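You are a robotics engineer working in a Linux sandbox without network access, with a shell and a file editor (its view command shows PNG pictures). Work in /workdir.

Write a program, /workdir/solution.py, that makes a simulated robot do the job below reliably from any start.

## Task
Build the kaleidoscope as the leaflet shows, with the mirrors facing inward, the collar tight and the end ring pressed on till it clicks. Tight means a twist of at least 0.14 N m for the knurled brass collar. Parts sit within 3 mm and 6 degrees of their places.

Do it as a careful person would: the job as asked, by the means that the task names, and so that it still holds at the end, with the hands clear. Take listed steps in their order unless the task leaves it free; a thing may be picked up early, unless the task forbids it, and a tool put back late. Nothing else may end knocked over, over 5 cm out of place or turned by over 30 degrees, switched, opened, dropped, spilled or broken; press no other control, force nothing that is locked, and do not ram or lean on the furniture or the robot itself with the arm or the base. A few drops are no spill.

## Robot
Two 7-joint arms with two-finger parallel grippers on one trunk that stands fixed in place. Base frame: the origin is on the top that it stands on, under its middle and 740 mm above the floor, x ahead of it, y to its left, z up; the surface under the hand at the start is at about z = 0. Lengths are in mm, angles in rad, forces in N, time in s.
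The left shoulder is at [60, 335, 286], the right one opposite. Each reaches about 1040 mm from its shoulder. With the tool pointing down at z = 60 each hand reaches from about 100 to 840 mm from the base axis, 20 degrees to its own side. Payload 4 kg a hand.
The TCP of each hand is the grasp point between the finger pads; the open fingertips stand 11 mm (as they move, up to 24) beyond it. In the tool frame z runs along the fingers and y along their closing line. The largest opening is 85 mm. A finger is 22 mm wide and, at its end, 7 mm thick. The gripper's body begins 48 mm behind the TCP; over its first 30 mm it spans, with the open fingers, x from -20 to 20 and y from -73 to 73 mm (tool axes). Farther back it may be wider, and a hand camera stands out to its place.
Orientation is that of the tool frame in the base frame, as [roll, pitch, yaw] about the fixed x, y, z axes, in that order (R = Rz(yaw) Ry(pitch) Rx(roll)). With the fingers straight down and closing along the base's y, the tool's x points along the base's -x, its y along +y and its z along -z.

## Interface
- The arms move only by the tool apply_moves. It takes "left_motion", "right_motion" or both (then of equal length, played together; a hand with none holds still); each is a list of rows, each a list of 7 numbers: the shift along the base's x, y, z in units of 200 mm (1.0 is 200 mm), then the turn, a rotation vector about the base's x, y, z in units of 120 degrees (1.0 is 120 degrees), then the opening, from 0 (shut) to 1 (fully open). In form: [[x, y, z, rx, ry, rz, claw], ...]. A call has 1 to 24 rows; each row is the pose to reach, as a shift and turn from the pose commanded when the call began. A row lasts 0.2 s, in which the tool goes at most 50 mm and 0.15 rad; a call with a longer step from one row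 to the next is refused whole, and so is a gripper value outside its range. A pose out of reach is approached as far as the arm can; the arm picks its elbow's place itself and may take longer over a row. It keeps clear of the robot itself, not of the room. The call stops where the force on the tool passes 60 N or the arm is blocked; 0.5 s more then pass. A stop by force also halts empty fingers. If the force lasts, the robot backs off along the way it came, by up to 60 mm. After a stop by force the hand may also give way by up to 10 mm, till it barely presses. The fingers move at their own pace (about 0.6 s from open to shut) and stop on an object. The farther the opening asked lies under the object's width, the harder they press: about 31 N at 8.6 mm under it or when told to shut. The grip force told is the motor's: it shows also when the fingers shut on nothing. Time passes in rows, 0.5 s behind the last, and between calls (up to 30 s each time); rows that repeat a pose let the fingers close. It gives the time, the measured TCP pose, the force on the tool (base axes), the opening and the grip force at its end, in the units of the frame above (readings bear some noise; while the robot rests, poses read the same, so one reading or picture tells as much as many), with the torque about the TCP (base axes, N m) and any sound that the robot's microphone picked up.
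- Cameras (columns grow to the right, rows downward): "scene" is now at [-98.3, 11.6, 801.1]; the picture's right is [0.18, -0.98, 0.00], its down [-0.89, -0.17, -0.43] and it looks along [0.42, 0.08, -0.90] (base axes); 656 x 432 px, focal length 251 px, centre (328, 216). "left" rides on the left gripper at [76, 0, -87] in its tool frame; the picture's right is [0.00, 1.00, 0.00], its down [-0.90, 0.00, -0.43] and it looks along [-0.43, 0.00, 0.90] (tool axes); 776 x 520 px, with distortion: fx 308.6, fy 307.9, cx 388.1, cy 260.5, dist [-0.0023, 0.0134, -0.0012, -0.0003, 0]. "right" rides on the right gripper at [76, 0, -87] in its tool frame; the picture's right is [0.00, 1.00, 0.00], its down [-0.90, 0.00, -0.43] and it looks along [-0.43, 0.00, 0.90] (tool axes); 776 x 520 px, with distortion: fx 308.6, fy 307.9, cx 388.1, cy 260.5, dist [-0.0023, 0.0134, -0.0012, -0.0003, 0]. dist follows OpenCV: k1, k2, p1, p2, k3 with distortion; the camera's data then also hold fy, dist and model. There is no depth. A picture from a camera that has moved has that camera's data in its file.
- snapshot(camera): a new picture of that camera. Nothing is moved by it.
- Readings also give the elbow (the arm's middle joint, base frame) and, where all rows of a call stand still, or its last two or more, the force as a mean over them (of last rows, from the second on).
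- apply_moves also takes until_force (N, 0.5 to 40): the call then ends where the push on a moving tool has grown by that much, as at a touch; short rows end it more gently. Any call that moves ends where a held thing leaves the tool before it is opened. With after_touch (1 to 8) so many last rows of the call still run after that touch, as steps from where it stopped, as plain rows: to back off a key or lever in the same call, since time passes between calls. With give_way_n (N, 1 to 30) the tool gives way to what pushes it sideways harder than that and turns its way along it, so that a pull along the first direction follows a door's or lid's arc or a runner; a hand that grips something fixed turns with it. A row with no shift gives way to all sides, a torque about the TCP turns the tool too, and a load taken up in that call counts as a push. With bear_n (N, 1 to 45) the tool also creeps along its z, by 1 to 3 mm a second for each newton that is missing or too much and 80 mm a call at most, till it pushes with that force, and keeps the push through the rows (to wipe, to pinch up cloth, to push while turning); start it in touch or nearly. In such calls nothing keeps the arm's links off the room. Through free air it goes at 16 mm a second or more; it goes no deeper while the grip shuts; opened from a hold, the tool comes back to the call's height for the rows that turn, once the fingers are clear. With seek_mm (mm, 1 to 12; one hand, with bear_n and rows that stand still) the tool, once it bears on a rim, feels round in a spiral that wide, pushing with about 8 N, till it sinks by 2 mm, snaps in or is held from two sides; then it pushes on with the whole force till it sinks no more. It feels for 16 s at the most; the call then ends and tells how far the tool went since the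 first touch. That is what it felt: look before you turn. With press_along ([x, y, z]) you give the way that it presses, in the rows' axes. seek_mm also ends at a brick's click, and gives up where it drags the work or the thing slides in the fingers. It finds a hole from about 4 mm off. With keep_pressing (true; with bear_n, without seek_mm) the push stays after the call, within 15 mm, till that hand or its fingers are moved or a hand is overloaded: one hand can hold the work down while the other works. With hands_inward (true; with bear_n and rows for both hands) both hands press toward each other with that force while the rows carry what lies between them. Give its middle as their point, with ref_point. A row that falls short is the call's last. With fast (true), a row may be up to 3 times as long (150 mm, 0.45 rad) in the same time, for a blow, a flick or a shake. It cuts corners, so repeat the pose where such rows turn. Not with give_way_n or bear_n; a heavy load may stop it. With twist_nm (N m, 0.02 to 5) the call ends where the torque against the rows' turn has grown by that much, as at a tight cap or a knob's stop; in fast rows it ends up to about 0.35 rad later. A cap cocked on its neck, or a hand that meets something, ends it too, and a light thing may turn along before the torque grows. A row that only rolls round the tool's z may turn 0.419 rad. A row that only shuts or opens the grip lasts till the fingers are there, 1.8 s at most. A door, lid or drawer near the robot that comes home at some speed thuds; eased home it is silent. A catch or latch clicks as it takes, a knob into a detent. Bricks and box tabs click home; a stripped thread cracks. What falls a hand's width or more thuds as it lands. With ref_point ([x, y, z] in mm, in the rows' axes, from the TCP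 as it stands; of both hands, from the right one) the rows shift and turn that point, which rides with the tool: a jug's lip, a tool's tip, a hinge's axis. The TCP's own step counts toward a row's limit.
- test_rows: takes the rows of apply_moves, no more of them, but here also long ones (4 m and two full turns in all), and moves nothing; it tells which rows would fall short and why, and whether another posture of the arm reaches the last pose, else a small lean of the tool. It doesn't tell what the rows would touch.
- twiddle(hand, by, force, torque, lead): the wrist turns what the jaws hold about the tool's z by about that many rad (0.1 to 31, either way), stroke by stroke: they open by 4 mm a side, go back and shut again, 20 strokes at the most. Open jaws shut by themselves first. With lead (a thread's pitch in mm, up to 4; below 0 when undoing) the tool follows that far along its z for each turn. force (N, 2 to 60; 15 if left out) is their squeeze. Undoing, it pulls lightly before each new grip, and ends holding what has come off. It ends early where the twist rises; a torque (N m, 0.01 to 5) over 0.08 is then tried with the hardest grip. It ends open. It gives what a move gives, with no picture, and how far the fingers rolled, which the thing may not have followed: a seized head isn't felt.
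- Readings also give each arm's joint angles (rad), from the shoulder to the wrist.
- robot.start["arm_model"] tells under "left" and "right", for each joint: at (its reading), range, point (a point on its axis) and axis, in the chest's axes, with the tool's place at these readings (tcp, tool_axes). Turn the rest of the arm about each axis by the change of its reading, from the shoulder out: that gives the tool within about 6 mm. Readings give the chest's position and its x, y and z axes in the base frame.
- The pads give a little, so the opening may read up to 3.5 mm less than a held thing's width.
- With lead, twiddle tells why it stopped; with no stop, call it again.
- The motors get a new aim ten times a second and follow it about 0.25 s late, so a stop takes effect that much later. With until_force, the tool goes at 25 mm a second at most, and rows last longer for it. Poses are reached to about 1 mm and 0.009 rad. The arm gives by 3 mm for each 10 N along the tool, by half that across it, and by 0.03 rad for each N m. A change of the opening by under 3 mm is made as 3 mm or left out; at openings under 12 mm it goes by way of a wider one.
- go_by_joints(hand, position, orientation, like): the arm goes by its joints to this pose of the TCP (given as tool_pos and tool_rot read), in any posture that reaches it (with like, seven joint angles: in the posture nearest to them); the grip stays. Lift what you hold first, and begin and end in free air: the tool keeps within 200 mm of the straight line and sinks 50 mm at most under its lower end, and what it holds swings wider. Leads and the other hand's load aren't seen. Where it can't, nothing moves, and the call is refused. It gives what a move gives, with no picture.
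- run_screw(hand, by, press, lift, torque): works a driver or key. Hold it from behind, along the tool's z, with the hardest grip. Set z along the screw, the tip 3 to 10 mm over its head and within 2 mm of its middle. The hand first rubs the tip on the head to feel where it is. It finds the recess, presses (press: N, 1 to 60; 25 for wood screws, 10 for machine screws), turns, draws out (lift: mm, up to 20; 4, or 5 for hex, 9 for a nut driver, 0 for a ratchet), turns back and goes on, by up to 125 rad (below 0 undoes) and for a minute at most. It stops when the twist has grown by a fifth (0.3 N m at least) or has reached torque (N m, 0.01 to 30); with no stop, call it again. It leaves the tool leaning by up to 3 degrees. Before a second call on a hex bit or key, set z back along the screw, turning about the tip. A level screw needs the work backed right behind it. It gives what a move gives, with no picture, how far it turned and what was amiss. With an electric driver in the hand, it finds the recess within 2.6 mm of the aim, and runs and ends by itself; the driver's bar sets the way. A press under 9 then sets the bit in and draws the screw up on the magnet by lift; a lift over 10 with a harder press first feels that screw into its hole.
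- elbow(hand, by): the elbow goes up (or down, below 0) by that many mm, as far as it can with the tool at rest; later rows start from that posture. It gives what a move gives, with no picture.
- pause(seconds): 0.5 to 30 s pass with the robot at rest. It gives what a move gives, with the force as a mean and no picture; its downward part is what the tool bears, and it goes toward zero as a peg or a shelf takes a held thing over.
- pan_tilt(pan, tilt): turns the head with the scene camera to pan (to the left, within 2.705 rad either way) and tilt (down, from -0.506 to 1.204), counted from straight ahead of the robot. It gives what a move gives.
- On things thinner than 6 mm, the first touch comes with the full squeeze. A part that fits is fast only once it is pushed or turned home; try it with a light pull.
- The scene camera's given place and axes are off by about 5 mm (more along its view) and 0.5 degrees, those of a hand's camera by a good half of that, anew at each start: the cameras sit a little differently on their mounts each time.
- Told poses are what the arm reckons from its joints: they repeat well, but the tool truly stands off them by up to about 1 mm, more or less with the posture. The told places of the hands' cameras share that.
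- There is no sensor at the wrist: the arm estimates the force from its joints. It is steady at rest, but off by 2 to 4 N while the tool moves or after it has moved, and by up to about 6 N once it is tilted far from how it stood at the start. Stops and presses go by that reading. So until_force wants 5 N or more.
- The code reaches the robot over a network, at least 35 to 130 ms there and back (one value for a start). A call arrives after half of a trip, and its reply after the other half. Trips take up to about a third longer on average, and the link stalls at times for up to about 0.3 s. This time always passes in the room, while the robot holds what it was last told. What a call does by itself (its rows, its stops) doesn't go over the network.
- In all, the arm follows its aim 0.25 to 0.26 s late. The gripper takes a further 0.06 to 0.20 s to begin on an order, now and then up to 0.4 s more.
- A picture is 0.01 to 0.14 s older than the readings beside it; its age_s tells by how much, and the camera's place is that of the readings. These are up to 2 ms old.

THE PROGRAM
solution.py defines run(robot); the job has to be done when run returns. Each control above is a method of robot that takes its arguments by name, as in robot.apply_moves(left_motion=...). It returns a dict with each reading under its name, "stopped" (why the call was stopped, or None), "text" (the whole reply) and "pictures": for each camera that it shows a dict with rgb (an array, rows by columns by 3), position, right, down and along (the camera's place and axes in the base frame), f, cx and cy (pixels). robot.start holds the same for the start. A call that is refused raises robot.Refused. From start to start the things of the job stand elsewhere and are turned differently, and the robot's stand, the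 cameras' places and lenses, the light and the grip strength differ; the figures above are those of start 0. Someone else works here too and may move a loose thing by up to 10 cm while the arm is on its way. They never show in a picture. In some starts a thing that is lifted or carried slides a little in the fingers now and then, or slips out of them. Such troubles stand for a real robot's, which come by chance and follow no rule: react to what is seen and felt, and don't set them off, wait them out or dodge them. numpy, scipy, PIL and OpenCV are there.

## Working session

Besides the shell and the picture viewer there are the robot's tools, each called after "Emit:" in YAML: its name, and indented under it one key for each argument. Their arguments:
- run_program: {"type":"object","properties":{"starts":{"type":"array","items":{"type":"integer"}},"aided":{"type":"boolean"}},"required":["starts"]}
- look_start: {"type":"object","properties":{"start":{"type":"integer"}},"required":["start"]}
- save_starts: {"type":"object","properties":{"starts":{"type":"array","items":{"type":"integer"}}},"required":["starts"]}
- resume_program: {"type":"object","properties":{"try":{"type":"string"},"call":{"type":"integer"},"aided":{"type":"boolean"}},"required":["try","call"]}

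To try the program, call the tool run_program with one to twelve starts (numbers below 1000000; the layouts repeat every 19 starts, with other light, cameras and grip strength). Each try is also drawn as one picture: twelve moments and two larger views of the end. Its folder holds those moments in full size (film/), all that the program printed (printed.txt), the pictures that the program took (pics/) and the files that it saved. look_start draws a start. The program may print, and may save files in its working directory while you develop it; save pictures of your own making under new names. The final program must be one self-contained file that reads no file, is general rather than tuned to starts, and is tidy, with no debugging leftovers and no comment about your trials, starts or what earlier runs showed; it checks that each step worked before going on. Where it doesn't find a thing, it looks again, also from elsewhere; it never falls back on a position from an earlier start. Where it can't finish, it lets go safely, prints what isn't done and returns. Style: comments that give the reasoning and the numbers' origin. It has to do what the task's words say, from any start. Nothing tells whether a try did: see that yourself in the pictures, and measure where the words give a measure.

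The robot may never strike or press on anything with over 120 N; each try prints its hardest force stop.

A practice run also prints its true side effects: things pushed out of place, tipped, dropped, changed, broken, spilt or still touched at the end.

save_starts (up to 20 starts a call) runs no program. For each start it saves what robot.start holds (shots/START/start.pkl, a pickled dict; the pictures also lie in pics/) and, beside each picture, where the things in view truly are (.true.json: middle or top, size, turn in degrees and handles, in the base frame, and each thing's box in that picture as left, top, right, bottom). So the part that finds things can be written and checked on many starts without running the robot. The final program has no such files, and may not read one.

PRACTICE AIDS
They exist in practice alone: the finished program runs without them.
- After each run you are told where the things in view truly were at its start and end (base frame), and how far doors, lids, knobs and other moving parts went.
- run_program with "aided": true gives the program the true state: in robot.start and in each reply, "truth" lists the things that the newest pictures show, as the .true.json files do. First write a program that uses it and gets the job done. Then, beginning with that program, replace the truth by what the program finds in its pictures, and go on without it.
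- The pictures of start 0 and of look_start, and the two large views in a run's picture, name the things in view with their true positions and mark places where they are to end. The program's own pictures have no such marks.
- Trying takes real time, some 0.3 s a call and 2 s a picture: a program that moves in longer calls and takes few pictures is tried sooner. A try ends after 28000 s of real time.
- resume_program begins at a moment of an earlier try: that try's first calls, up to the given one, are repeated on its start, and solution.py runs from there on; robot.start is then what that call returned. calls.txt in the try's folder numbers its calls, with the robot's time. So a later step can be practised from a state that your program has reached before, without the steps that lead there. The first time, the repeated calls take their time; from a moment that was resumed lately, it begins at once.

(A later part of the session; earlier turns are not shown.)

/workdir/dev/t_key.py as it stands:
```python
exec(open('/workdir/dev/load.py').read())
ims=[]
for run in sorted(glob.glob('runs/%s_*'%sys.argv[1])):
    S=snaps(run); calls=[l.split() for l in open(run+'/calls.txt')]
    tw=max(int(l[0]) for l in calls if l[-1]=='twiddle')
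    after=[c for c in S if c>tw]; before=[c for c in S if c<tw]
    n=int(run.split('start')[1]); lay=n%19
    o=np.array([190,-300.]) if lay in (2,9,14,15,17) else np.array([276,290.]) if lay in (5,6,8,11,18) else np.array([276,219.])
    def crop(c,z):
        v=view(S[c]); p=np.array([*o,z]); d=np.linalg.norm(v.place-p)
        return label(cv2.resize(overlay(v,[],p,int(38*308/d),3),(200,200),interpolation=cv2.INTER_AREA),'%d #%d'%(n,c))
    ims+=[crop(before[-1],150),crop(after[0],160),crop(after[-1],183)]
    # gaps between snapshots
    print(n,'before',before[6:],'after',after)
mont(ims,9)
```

View /tmp/m.png

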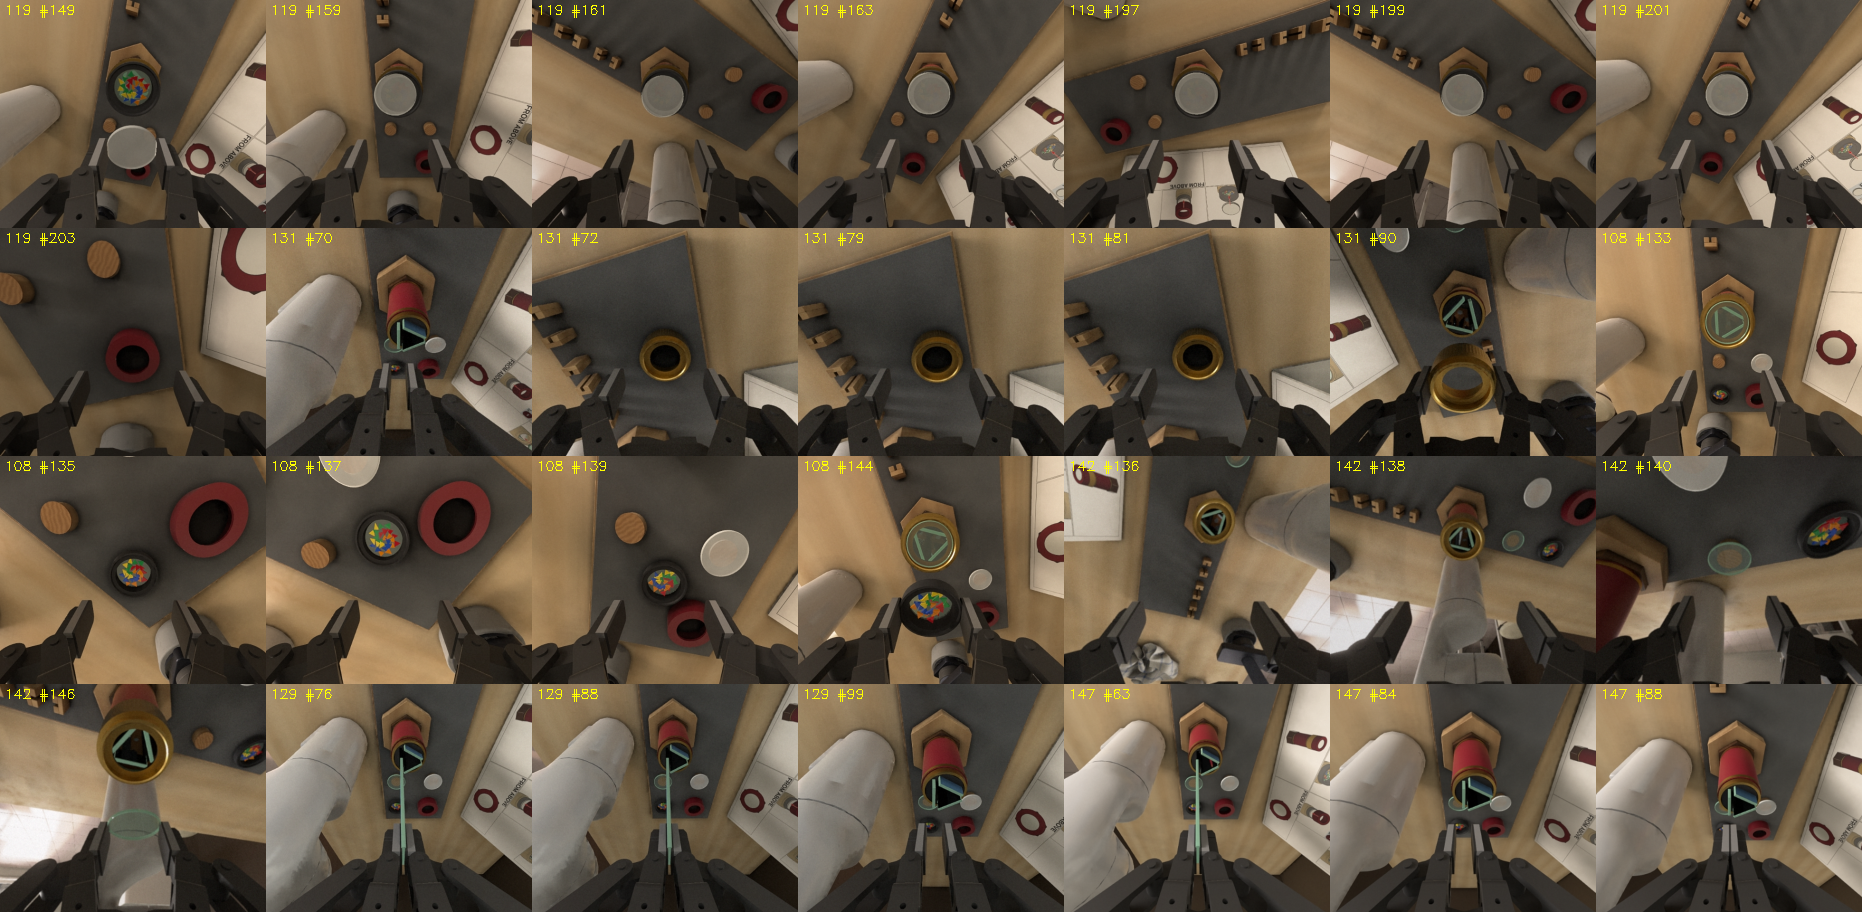

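Emit:
run_program:
  starts: [115,121,148,117,122,150,118,125,154,124,132,161]

```text
start 115: the program ran to its end; ended at 388 s after 201 calls; force stops 0; side effects: none; picture: runs/043_start115/film.png
truly, at the start (base frame, mm): mirror strip middle [424.0, 403.0, 81.0], turned -135.0 degrees; mirror strip middle [378.0, 357.0, 81.0], turned -135.0 degrees; mirror strip middle [332.0, 311.0, 81.0], turned -135.0 degrees; clear round pane middle [180.0, 152.0, 40.0], turned -45.0 degrees; glass chip dish middle [113.0, 85.0, 28.0], turned -45.0 degrees; frosted round pane middle [244.0, 88.0, 40.0], turned -45.0 degrees; knurled brass collar middle [453.0, 283.0, 35.0], turned -45.0 degrees; red end ring middle [177.0, 21.0, 32.0], turned -45.0 degrees; kaleidoscope leaflet middle [514.0, 37.0, 133.0], turned -144.0 degrees; kaleidoscope barrel middle [276.0, 219.0, 81.0], turned -135.0 degrees; checked cloth middle [720.0, 518.0, 21.0], its own corners [[818.0, 454.0, 1.0], [692.0, 438.0, 1.0], [681.0, 539.0, 31.0], [802.0, 622.0, 1.0]], 27% lying open; kaleidoscope work board middle [301.0, 194.0, 24.0], turned -135.0 degrees
truly, at the end (base frame, mm): clear round pane middle [276.0, 219.0, 159.0], turned 48.0 degrees; glass chip dish middle [276.0, 219.0, 169.0], turned 15.0 degrees; frosted round pane middle [276.0, 219.0, 177.0], turned -19.0 degrees; knurled brass collar middle [276.0, 219.0, 150.0], turned -74.0 degrees; red end ring middle [276.0, 219.0, 172.0], turned 4.0 degrees; kaleidoscope barrel middle [276.0, 219.0, 81.0], turned -134.0 degrees; kaleidoscope work board middle [301.0, 194.0, 24.0], turned -135.0 degrees; kaleidoscope leaflet middle [514.0, 37.0, 133.0], turned -144.0 degrees
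The kaleidoscope is built.

start 121: the program ran to its end; ended at 387 s after 203 calls; force stops 0; side effects: none; picture: runs/043_start121/film.png
truly, at the start (base frame, mm): mirror strip middle [424.0, 403.0, 81.0], turned -135.0 degrees; mirror strip middle [378.0, 357.0, 81.0], turned -135.0 degrees; mirror strip middle [332.0, 311.0, 81.0], turned -135.0 degrees; clear round pane middle [180.0, 152.0, 40.0], turned -45.0 degrees; glass chip dish middle [113.0, 85.0, 28.0], turned -45.0 degrees; frosted round pane middle [244.0, 88.0, 40.0], turned -45.0 degrees; knurled brass collar middle [453.0, 283.0, 35.0], turned -45.0 degrees; red end ring middle [177.0, 21.0, 32.0], turned -45.0 degrees; kaleidoscope leaflet middle [470.0, 24.0, 133.0], turned -141.0 degrees
truly, at the end (base frame, mm): glass chip dish middle [276.0, 220.0, 169.0], turned 15.0 degrees; frosted round pane middle [276.0, 220.0, 177.0], turned -16.0 degrees; knurled brass collar middle [276.0, 219.0, 150.0], turned -70.0 degrees; red end ring middle [276.0, 219.0, 172.0], turned 4.0 degrees; kaleidoscope barrel middle [276.0, 219.0, 81.0], turned -134.0 degrees; kaleidoscope work board middle [300.0, 194.0, 24.0], turned -135.0 degrees; kaleidoscope leaflet middle [470.0, 24.0, 133.0], turned -141.0 degrees
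The kaleidoscope is built.

start 148: the program ran to its end; ended at 473 s after 214 calls; force stops 0; side effects: none; picture: runs/043_start148/film.png
truly, at the start (base frame, mm): mirror strip middle [165.0, -65.0, 81.0], turned -90.0 degrees; mirror strip middle [165.0, -130.0, 81.0], turned -90.0 degrees; mirror strip middle [165.0, -195.0, 81.0], turned -90.0 degrees; clear round pane middle [170.0, -415.0, 40.0], turned 0.0 degrees; glass chip dish middle [170.0, -510.0, 28.0], turned 0.0 degrees; frosted round pane middle [260.0, -415.0, 40.0], turned 0.0 degrees; knurled brass collar middle [270.0, -130.0, 35.0], turned 0.0 degrees; red end ring middle [260.0, -510.0, 32.0], turned 0.0 degrees; kaleidoscope leaflet middle [487.0, -376.0, 133.0], turned -91.0 degrees; kaleidoscope barrel middle [190.0, -300.0, 81.0], turned -90.0 degrees; checked cloth middle [293.0, 225.0, 21.0], its own corners [[407.0, 249.0, 1.0], [330.0, 149.0, 1.0], [250.0, 213.0, 31.0], [277.0, 357.0, 1.0]], 27% lying open
truly, at the end (base frame, mm): mirror strip middle [179.0, -301.0, 93.0], turned 90.0 degrees; mirror strip middle [196.0, -310.0, 93.0], turned -149.0 degrees; mirror strip middle [196.0, -290.0, 93.0], turned -29.0 degrees; clear round pane middle [190.0, -300.0, 159.0], turned 43.0 degrees; glass chip dish middle [190.0, -300.0, 169.0], turned 45.0 degrees; frosted round pane middle [191.0, -300.0, 177.0], turned -47.0 degrees; knurled brass collar middle [190.0, -300.0, 150.0], turned -179.0 degrees; red end ring middle [190.0, -300.0, 172.0], turned 44.0 degrees; kaleidoscope barrel middle [190.0, -300.0, 81.0], turned -89.0 degrees; kaleidoscope work board middle [225.0, -300.0, 24.0], turned -90.0 degrees; checked cloth middle [293.0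, 225.0, 21.0], its own corners [[407.0, 249.0, 1.0], [330.0, 149.0, 1.0], [250.0, 213.0, 31.0], [277.0, 357.0, 1.0]], 27% lying open; kaleidoscope leaflet middle [487.0, -376.0, 133.0], turned -91.0 degrees
The kaleidoscope is built.

start 117: the program ran to its end; ended at 377 s after 193 calls; force stops 0; side effects: none; picture: runs/043_start117/film.png
truly, at the start (base frame, mm): mirror strip middle [424.0, 403.0, 81.0], turned -135.0 degrees; mirror strip middle [378.0, 357.0, 81.0], turned -135.0 degrees; mirror strip middle [332.0, 311.0, 81.0], turned -135.0 degrees; clear round pane middle [180.0, 152.0, 40.0], turned -45.0 degrees; glass chip dish middle [113.0, 85.0, 28.0], turned -45.0 degrees; frosted round pane middle [244.0, 88.0, 40.0], turned -45.0 degrees; knurled brass collar middle [453.0, 283.0, 35.0], turned -45.0 degrees; red end ring middle [177.0, 21.0, 32.0], turned -45.0 degrees; kaleidoscope leaflet middle [503.0, 54.0, 133.0], turned -130.0 degrees
truly, at the end (base frame, mm): glass chip dish middle [276.0, 219.0, 169.0], turned 15.0 degrees; frosted round pane middle [277.0, 219.0, 177.0], turned -18.0 degrees; knurled brass collar middle [276.0, 219.0, 150.0], turned -74.0 degrees; red end ring middle [276.0, 219.0, 172.0], turned 0.0 degrees; kaleidoscope barrel middle [276.0, 219.0, 81.0], turned -134.0 degrees; kaleidoscope work board middle [301.0, 194.0, 24.0], turned -135.0 degrees; kaleidoscope leaflet middle [503.0, 54.0, 133.0], turned -130.0 degrees
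The kaleidoscope is built.

start 122: the program ran to its end; ended at 417 s after 200 calls; force stops 0; side effects: none; picture: runs/043_start122/film.png
truly, at the start (base frame, mm): mirror strip middle [424.0, 474.0, 81.0], turned -135.0 degrees; mirror strip middle [378.0, 428.0, 81.0], turned -135.0 degrees; mirror strip middle [332.0, 382.0, 81.0], turned -135.0 degrees; clear round pane middle [180.0, 223.0, 40.0], turned -45.0 degrees; glass chip dish middle [113.0, 156.0, 28.0], turned -45.0 degrees; frosted round pane middle [244.0, 159.0, 40.0], turned -45.0 degrees; knurled brass collar middle [453.0, 354.0, 35.0], turned -45.0 degrees; red end ring middle [177.0, 92.0, 32.0], turned -45.0 degrees; kaleidoscope leaflet middle [393.0, 52.0, 133.0], turned -134.0 degrees; kaleidoscope barrel middle [276.0, 290.0, 81.0], turned -135.0 degrees; kaleidoscope work board middle [301.0, 265.0, 24.0], turned -135.0 degrees
truly, at the end (base frame, mm): glass chip dish middle [276.0, 290.0, 169.0], turned 63.0 degrees; frosted round pane middle [277.0, 289.0, 177.0], turned 0.0 degrees; knurled brass collar middle [276.0, 290.0, 150.0], turned -59.0 degrees; red end ring middle [276.0, 290.0, 172.0], turned 15.0 degrees; kaleidoscope barrel middle [276.0, 290.0, 81.0], turned -135.0 degrees; kaleidoscope work board middle [301.0, 265.0, 24.0], turned -135.0 degrees; kaleidoscope leaflet middle [393.0, 52.0, 133.0], turned -134.0 degrees
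The kaleidoscope is built.

start 150: the program ran to its end; ended at 484 s after 227 calls; force stops 0; side effects: none; picture: runs/043_start150/film.png
truly, at the start (base frame, mm): mirror strip middle [165.0, -65.0, 81.0], turned -90.0 degrees; mirror strip middle [165.0, -130.0, 81.0], turned -90.0 degrees; mirror strip middle [165.0, -195.0, 81.0], turned -90.0 degrees; frosted round pane middle [260.0, -415.0, 40.0], turned 0.0 degrees; knurled brass collar middle [270.0, -130.0, 35.0], turned 0.0 degrees; red end ring middle [260.0, -510.0, 32.0], turned 0.0 degrees; kaleidoscope leaflet middle [460.0, -415.0, 133.0], turned -92.0 degrees; checked cloth middle [293.0, 225.0, 21.0], its own corners [[407.0, 249.0, 1.0], [330.0, 149.0, 1.0], [250.0, 213.0, 31.0], [277.0, 357.0, 1.0]], 27% lying open
truly, at the end (base frame, mm): mirror strip middle [178.0, -300.0, 93.0], turned 91.0 degrees; mirror strip middle [195.0, -310.0, 93.0], turned -149.0 degrees; mirror strip middle [195.0, -290.0, 93.0], turned -29.0 degrees; clear round pane middle [190.0, -300.0, 159.0], turned 43.0 degrees; glass chip dish middle [190.0, -300.0, 169.0], turned 15.0 degrees; frosted round pane middle [190.0, -300.0, 177.0], turned -47.0 degrees; knurled brass collar middle [190.0, -300.0, 150.0], turned -179.0 degrees; red end ring middle [190.0, -300.0, 172.0], turned 60.0 degrees; kaleidoscope barrel middle [190.0, -300.0, 81.0], turned -89.0 degrees; kaleidoscope work board middle [225.0, -300.0, 24.0], turned -90.0 degrees; checked cloth middle [293.0, 225.0, 21.0], its own corners [[407.0, 249.0, 1.0], [330.0, 149.0, 1.0], [250.0, 213.0, 31.0], [277.0, 357.0, 1.0]], 27% lying open; kaleidoscope leaflet middle [460.0, -415.0, 133.0], turned -92.0 degrees
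The kaleidoscope is built.

start 118: the program ran to its end; ended at 386 s after 187 calls; force stops 0; side effects: none; picture: runs/043_start118/film.png
truly, at the start (base frame, mm): mirror strip middle [424.0, 403.0, 81.0], turned -135.0 degrees; mirror strip middle [378.0, 357.0, 81.0], turned -135.0 degrees; mirror strip middle [332.0, 311.0, 81.0], turned -135.0 degrees; clear round pane middle [180.0, 152.0, 40.0], turned -45.0 degrees; glass chip dish middle [113.0, 85.0, 28.0], turned -45.0 degrees; frosted round pane middle [244.0, 88.0, 40.0], turned -45.0 degrees; knurled brass collar middle [453.0, 283.0, 35.0], turned -45.0 degrees; red end ring middle [177.0, 21.0, 32.0], turned -45.0 degrees; kaleidoscope leaflet middle [546.0, 98.0, 133.0], turned -130.0 degrees; kaleidoscope barrel middle [276.0, 219.0, 81.0], turned -135.0 degrees
truly, at the end (base frame, mm): mirror strip middle [274.0, 208.0, 93.0], turned 166.0 degrees; glass chip dish middle [276.0, 219.0, 169.0], turned 15.0 degrees; frosted round pane middle [276.0, 218.0, 177.0], turned -17.0 degrees; knurled brass collar middle [276.0, 219.0, 150.0], turned -74.0 degrees; red end ring middle [276.0, 219.0, 172.0], turned 1.0 degrees; kaleidoscope barrel middle [276.0, 219.0, 81.0], turned -134.0 degrees; kaleidoscope work board middle [301.0, 194.0, 24.0], turned -135.0 degrees; kaleidoscope leaflet middle [546.0, 98.0, 133.0], turned -130.0 degrees
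The kaleidoscope is built.

start 125: the program ran to its end; ended at 395 s after 203 calls; force stops 0; side effects: none; picture: runs/043_start125/film.png
truly, at the start (base frame, mm): mirror strip middle [424.0, 474.0, 81.0], turned -135.0 degrees; mirror strip middle [378.0, 428.0, 81.0], turned -135.0 degrees; mirror strip middle [332.0, 382.0, 81.0], turned -135.0 degrees; clear round pane middle [180.0, 223.0, 40.0], turned -45.0 degrees; glass chip dish middle [113.0, 156.0, 28.0], turned -45.0 degrees; frosted round pane middle [244.0, 159.0, 40.0], turned -45.0 degrees; knurled brass collar middle [452.0, 354.0, 35.0], turned -45.0 degrees; red end ring middle [177.0, 92.0, 32.0], turned -45.0 degrees; kaleidoscope leaflet middle [433.0, 39.0, 133.0], turned -133.0 degrees; kaleidoscope barrel middle [276.0, 290.0, 81.0], turned -135.0 degrees; kaleidoscope work board middle [300.0, 265.0, 24.0], turned -135.0 degrees
truly, at the end (base frame, mm): mirror strip middle [272.0, 279.0, 93.0], turned 166.0 degrees; glass chip dish middle [276.0, 291.0, 169.0], turned 60.0 degrees; frosted round pane middle [276.0, 291.0, 177.0], turned 1.0 degrees; knurled brass collar middle [276.0, 290.0, 150.0], turned -59.0 degrees; red end ring middle [276.0, 290.0, 172.0], turned 15.0 degrees; kaleidoscope leaflet middle [433.0, 39.0, 133.0], turned -133.0 degrees; kaleidoscope barrel middle [276.0, 290.0, 81.0], turned -134.0 degrees; kaleidoscope work board middle [300.0, 265.0, 24.0], turned -135.0 degrees
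The kaleidoscope is built.

start 154: the program ran to its end; ended at 452 s after 214 calls; force stops 0; side effects: none; picture: runs/043_start154/film.png
truly, at the start (base frame, mm): mirror strip middle [165.0, -65.0, 81.0], turned -90.0 degrees; mirror strip middle [165.0, -130.0, 81.0], turned -90.0 degrees; mirror strip middle [165.0, -195.0, 81.0], turned -90.0 degrees; clear round pane middle [170.0, -415.0, 40.0], turned 0.0 degrees; glass chip dish middle [170.0, -510.0, 28.0], turned 0.0 degrees; frosted round pane middle [260.0, -415.0, 40.0], turned 0.0 degrees; knurled brass collar middle [270.0, -130.0, 35.0], turned 0.0 degrees; red end ring middle [260.0, -510.0, 32.0], turned 0.0 degrees; kaleidoscope leaflet middle [483.0, -409.0, 133.0], turned -94.0 degrees; kaleidoscope barrel middle [190.0, -300.0, 81.0], turned -90.0 degrees
truly, at the end (base frame, mm): mirror strip middle [179.0, -300.0, 93.0], turned 91.0 degrees; mirror strip middle [196.0, -310.0, 93.0], turned -149.0 degrees; mirror strip middle [196.0, -290.0, 93.0], turned -29.0 degrees; clear round pane middle [190.0, -300.0, 159.0], turned 43.0 degrees; glass chip dish middle [191.0, -299.0, 169.0], turned 45.0 degrees; frosted round pane middle [192.0, -299.0, 177.0], turned -47.0 degrees; knurled brass collar middle [190.0, -300.0, 150.0], turned -179.0 degrees; red end ring middle [190.0, -300.0, 172.0], turned 45.0 degrees; kaleidoscope barrel middle [190.0, -300.0, 81.0], turned -89.0 degrees; kaleidoscope work board middle [225.0, -300.0, 24.0], turned -90.0 degrees; checked cloth middle [293.0, 225.0, 21.0], its own corners [[407.0, 249.0, 1.0], [330.0, 149.0, 1.0], [250.0, 213.0, 31.0], [277.0, 357.0, 1.0]], 27% lying open; kaleidoscope leaflet middle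 [483.0, -409.0, 133.0], turned -94.0 degrees
The kaleidoscope is built.

start 124: the program ran to its end; ended at 381 s after 197 calls; force stops 0; side effects: none; picture: runs/043_start124/film.png
truly, at the start (base frame, mm): mirror strip middle [424.0, 403.0, 81.0], turned -135.0 degrees; mirror strip middle [378.0, 357.0, 81.0], turned -135.0 degrees; mirror strip middle [332.0, 311.0, 81.0], turned -135.0 degrees; clear round pane middle [180.0, 152.0, 40.0], turned -45.0 degrees; glass chip dish middle [113.0, 85.0, 28.0], turned -45.0 degrees; frosted round pane middle [244.0, 88.0, 40.0], turned -45.0 degrees; knurled brass collar middle [453.0, 283.0, 35.0], turned -45.0 degrees; red end ring middle [177.0, 21.0, 32.0], turned -45.0 degrees; kaleidoscope leaflet middle [537.0, 74.0, 133.0], turned -128.0 degrees; kaleidoscope barrel middle [276.0, 219.0, 81.0], turned -135.0 degrees
truly, at the end (base frame, mm): mirror strip middle [273.0, 208.0, 93.0], turned 166.0 degrees; clear round pane middle [276.0, 219.0, 159.0], turned 47.0 degrees; glass chip dish middle [276.0, 220.0, 169.0], turned 15.0 degrees; frosted round pane middle [276.0, 220.0, 177.0], turned -17.0 degrees; knurled brass collar middle [276.0, 219.0, 150.0], turned -73.0 degrees; red end ring middle [276.0, 219.0, 172.0], turned 0.0 degrees; kaleidoscope barrel middle [276.0, 219.0, 81.0], turned -134.0 degrees; kaleidoscope work board middle [300.0, 195.0, 24.0], turned -135.0 degrees; kaleidoscope leaflet middle [537.0, 74.0, 133.0], turned -128.0 degrees
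The kaleidoscope is built.

start 132: the program ran to its end; ended at 404 s after 200 calls; force stops 0; side effects: none; picture: runs/043_start132/film.png
truly, at the start (base frame, mm): mirror strip middle [424.0, 474.0, 81.0], turned -135.0 degrees; mirror strip middle [378.0, 428.0, 81.0], turned -135.0 degrees; mirror strip middle [332.0, 382.0, 81.0], turned -135.0 degrees; clear round pane middle [180.0, 223.0, 40.0], turned -45.0 degrees; glass chip dish middle [113.0, 156.0, 28.0], turned -45.0 degrees; frosted round pane middle [244.0, 159.0, 40.0], turned -45.0 degrees; knurled brass collar middle [453.0, 354.0, 35.0], turned -45.0 degrees; red end ring middle [177.0, 92.0, 32.0], turned -45.0 degrees; kaleidoscope leaflet middle [438.0, 63.0, 133.0], turned -139.0 degrees; kaleidoscope barrel middle [276.0, 290.0, 81.0], turned -135.0 degrees; kaleidoscope work board middle [301.0, 265.0, 24.0], turned -135.0 degrees; checked cloth middle [720.0, 589.0, 21.0], its own corners [[818.0, 524.0, 1.0], [692.0, 509.0, 1.0], [681.0, 610.0, 31.0], [802.0, 693.0, 1.0]], 27% lying open
truly, at the end (base frame, mm): mirror strip middle [272.0, 279.0, 93.0], turned 166.0 degrees; glass chip dish middle [276.0, 290.0, 169.0], turned 60.0 degrees; frosted round pane middle [276.0, 291.0, 177.0], turned 0.0 degrees; knurled brass collar middle [276.0, 290.0, 150.0], turned -57.0 degrees; red end ring middle [276.0, 290.0, 172.0], turned 15.0 degrees; kaleidoscope barrel middle [276.0, 290.0, 81.0], turned -134.0 degrees; kaleidoscope work board middle [301.0, 265.0, 24.0], turned -135.0 degrees; kaleidoscope leaflet middle [438.0, 63.0, 133.0], turned -139.0 degrees
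The kaleidoscope is built.

start 161: the program ran to its end; ended at 448 s after 205 calls; force stops 0; side effects: none; picture: runs/043_start161/film.png
truly, at the start (base frame, mm): mirror strip middle [165.0, -65.0, 81.0], turned -90.0 degrees; mirror strip middle [165.0, -130.0, 81.0], turned -90.0 degrees; mirror strip middle [165.0, -195.0, 81.0], turned -90.0 degrees; frosted round pane middle [260.0, -415.0, 40.0], turned 0.0 degrees; knurled brass collar middle [270.0, -130.0, 35.0], turned 0.0 degrees; red end ring middle [260.0, -510.0, 32.0], turned 0.0 degrees; kaleidoscope leaflet middle [469.0, -410.0, 133.0], turned -91.0 degrees; kaleidoscope barrel middle [190.0, -300.0, 81.0], turned -90.0 degrees
truly, at the end (base frame, mm): mirror strip middle [179.0, -300.0, 93.0], turned 91.0 degrees; mirror strip middle [196.0, -310.0, 93.0], turned -149.0 degrees; mirror strip middle [196.0, -290.0, 93.0], turned -29.0 degrees; clear round pane middle [190.0, -300.0, 159.0], turned 43.0 degrees; glass chip dish middle [190.0, -300.0, 169.0], turned 15.0 degrees; frosted round pane middle [189.0, -300.0, 177.0], turned -47.0 degrees; knurled brass collar middle [190.0, -300.0, 150.0], turned -179.0 degrees; red end ring middle [190.0, -300.0, 172.0], turned 60.0 degrees; kaleidoscope barrel middle [190.0, -300.0, 81.0], turned -89.0 degrees; kaleidoscope work board middle [225.0, -300.0, 24.0], turned -90.0 degrees; checked cloth middle [293.0, 225.0, 21.0], its own corners [[407.0, 249.0, 1.0], [330.0, 149.0, 1.0], [250.0, 213.0, 31.0], [277.0, 357.0, 1.0]], 27% lying open; kaleidoscope leaflet middle [469.0, -410.0, 133.0], turned -91.0 degrees
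The kaleidoscope is built.
```

```bash
cd /workdir && cmp solution.py runs/043_start161/solution.py && cmp solution.py runs/042_start107/solution.py && echo "same file"; grep -c -E "_LOG|pickle|open\(|truth" solution.py; wc -l solution.py; cat runs/043_*/printed.txt | sort | uniq -c; python3 dev/t_key.py 043
```

```text
same file
0
1601 solution.py
     12 The kaleidoscope is built.
115 before [14, 20, 28, 30, 37, 52, 55, 62, 71, 84, 86, 91] after [121, 123, 131, 140, 142, 149, 160, 162, 167, 176, 178, 199]
117 before [14, 20, 34, 36, 43, 52, 55, 61, 68, 70, 76] after [115, 117, 123, 134, 136, 141, 150, 152, 158, 168, 170, 191]
118 before [14, 20, 26, 28, 35, 47, 50, 56, 69, 71, 76] after [103, 105, 110, 122, 124, 129, 139, 141, 149, 160, 162, 185]
121 before [14, 20, 31, 33, 41, 53, 56, 63, 69, 80, 82, 87] after [118, 120, 126, 140, 142, 147, 155, 157, 162, 177, 179, 201]
122 before [16, 22, 37, 39, 46, 63, 66, 73, 79, 81, 86] after [116, 118, 123, 135, 137, 143, 157, 159, 164, 175, 177, 198]
124 before [14, 20, 36, 38, 45, 52, 55, 61, 71, 73, 79] after [108, 110, 116, 126, 128, 133, 148, 150, 156, 169, 171, 195]
125 before [16, 22, 31, 33, 41, 60, 63, 70, 79, 81, 86] after [115, 117, 123, 135, 137, 145, 158, 160, 167, 177, 179, 201]
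132 before [15, 22, 28, 31, 38, 47, 58, 61, 67, 75, 77, 86] after [113, 116, 125, 133, 135, 141, 155, 157, 163, 171, 173, 198]
148 before [16, 22, 31, 33, 40, 54, 56, 63, 72, 74, 80] after [114, 120, 123, 125, 127, 129, 132, 134, 139, 150, 152, 157, 168, 171, 177, 187, 189, 212]
150 before [16, 22, 30, 32, 39, 54, 56, 63, 69, 79, 83, 85, 91] after [125, 131, 134, 136, 138, 140, 143, 145, 152, 161, 164, 169, 180, 182, 189, 198, 200, 225]
154 before [17, 25, 35, 37, 43, 53, 55, 62, 72, 76, 79, 87] after [115, 120, 123, 125, 127, 129, 132, 134, 139, 154, 156, 161, 169, 172, 177, 186, 188, 212]
161 before [16, 22, 30, 32, 39, 53, 55, 62, 69, 71, 77] after [111, 117, 120, 122, 124, 126, 129, 131, 136, 144, 147, 154, 164, 166, 171, 183, 185, 203]
```

View /tmp/m.png

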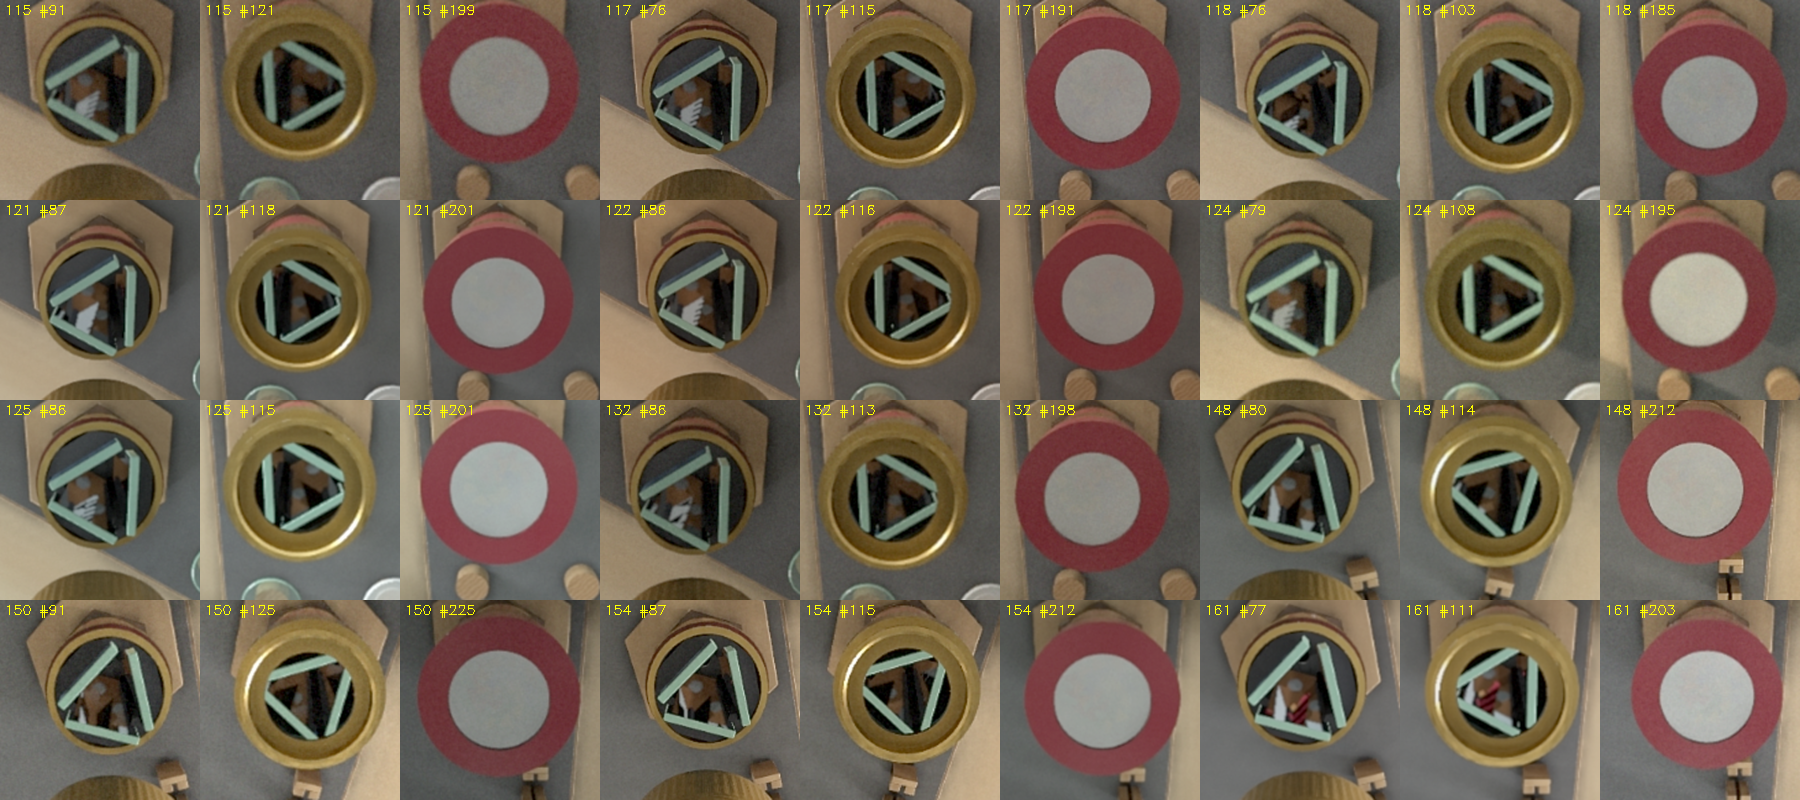

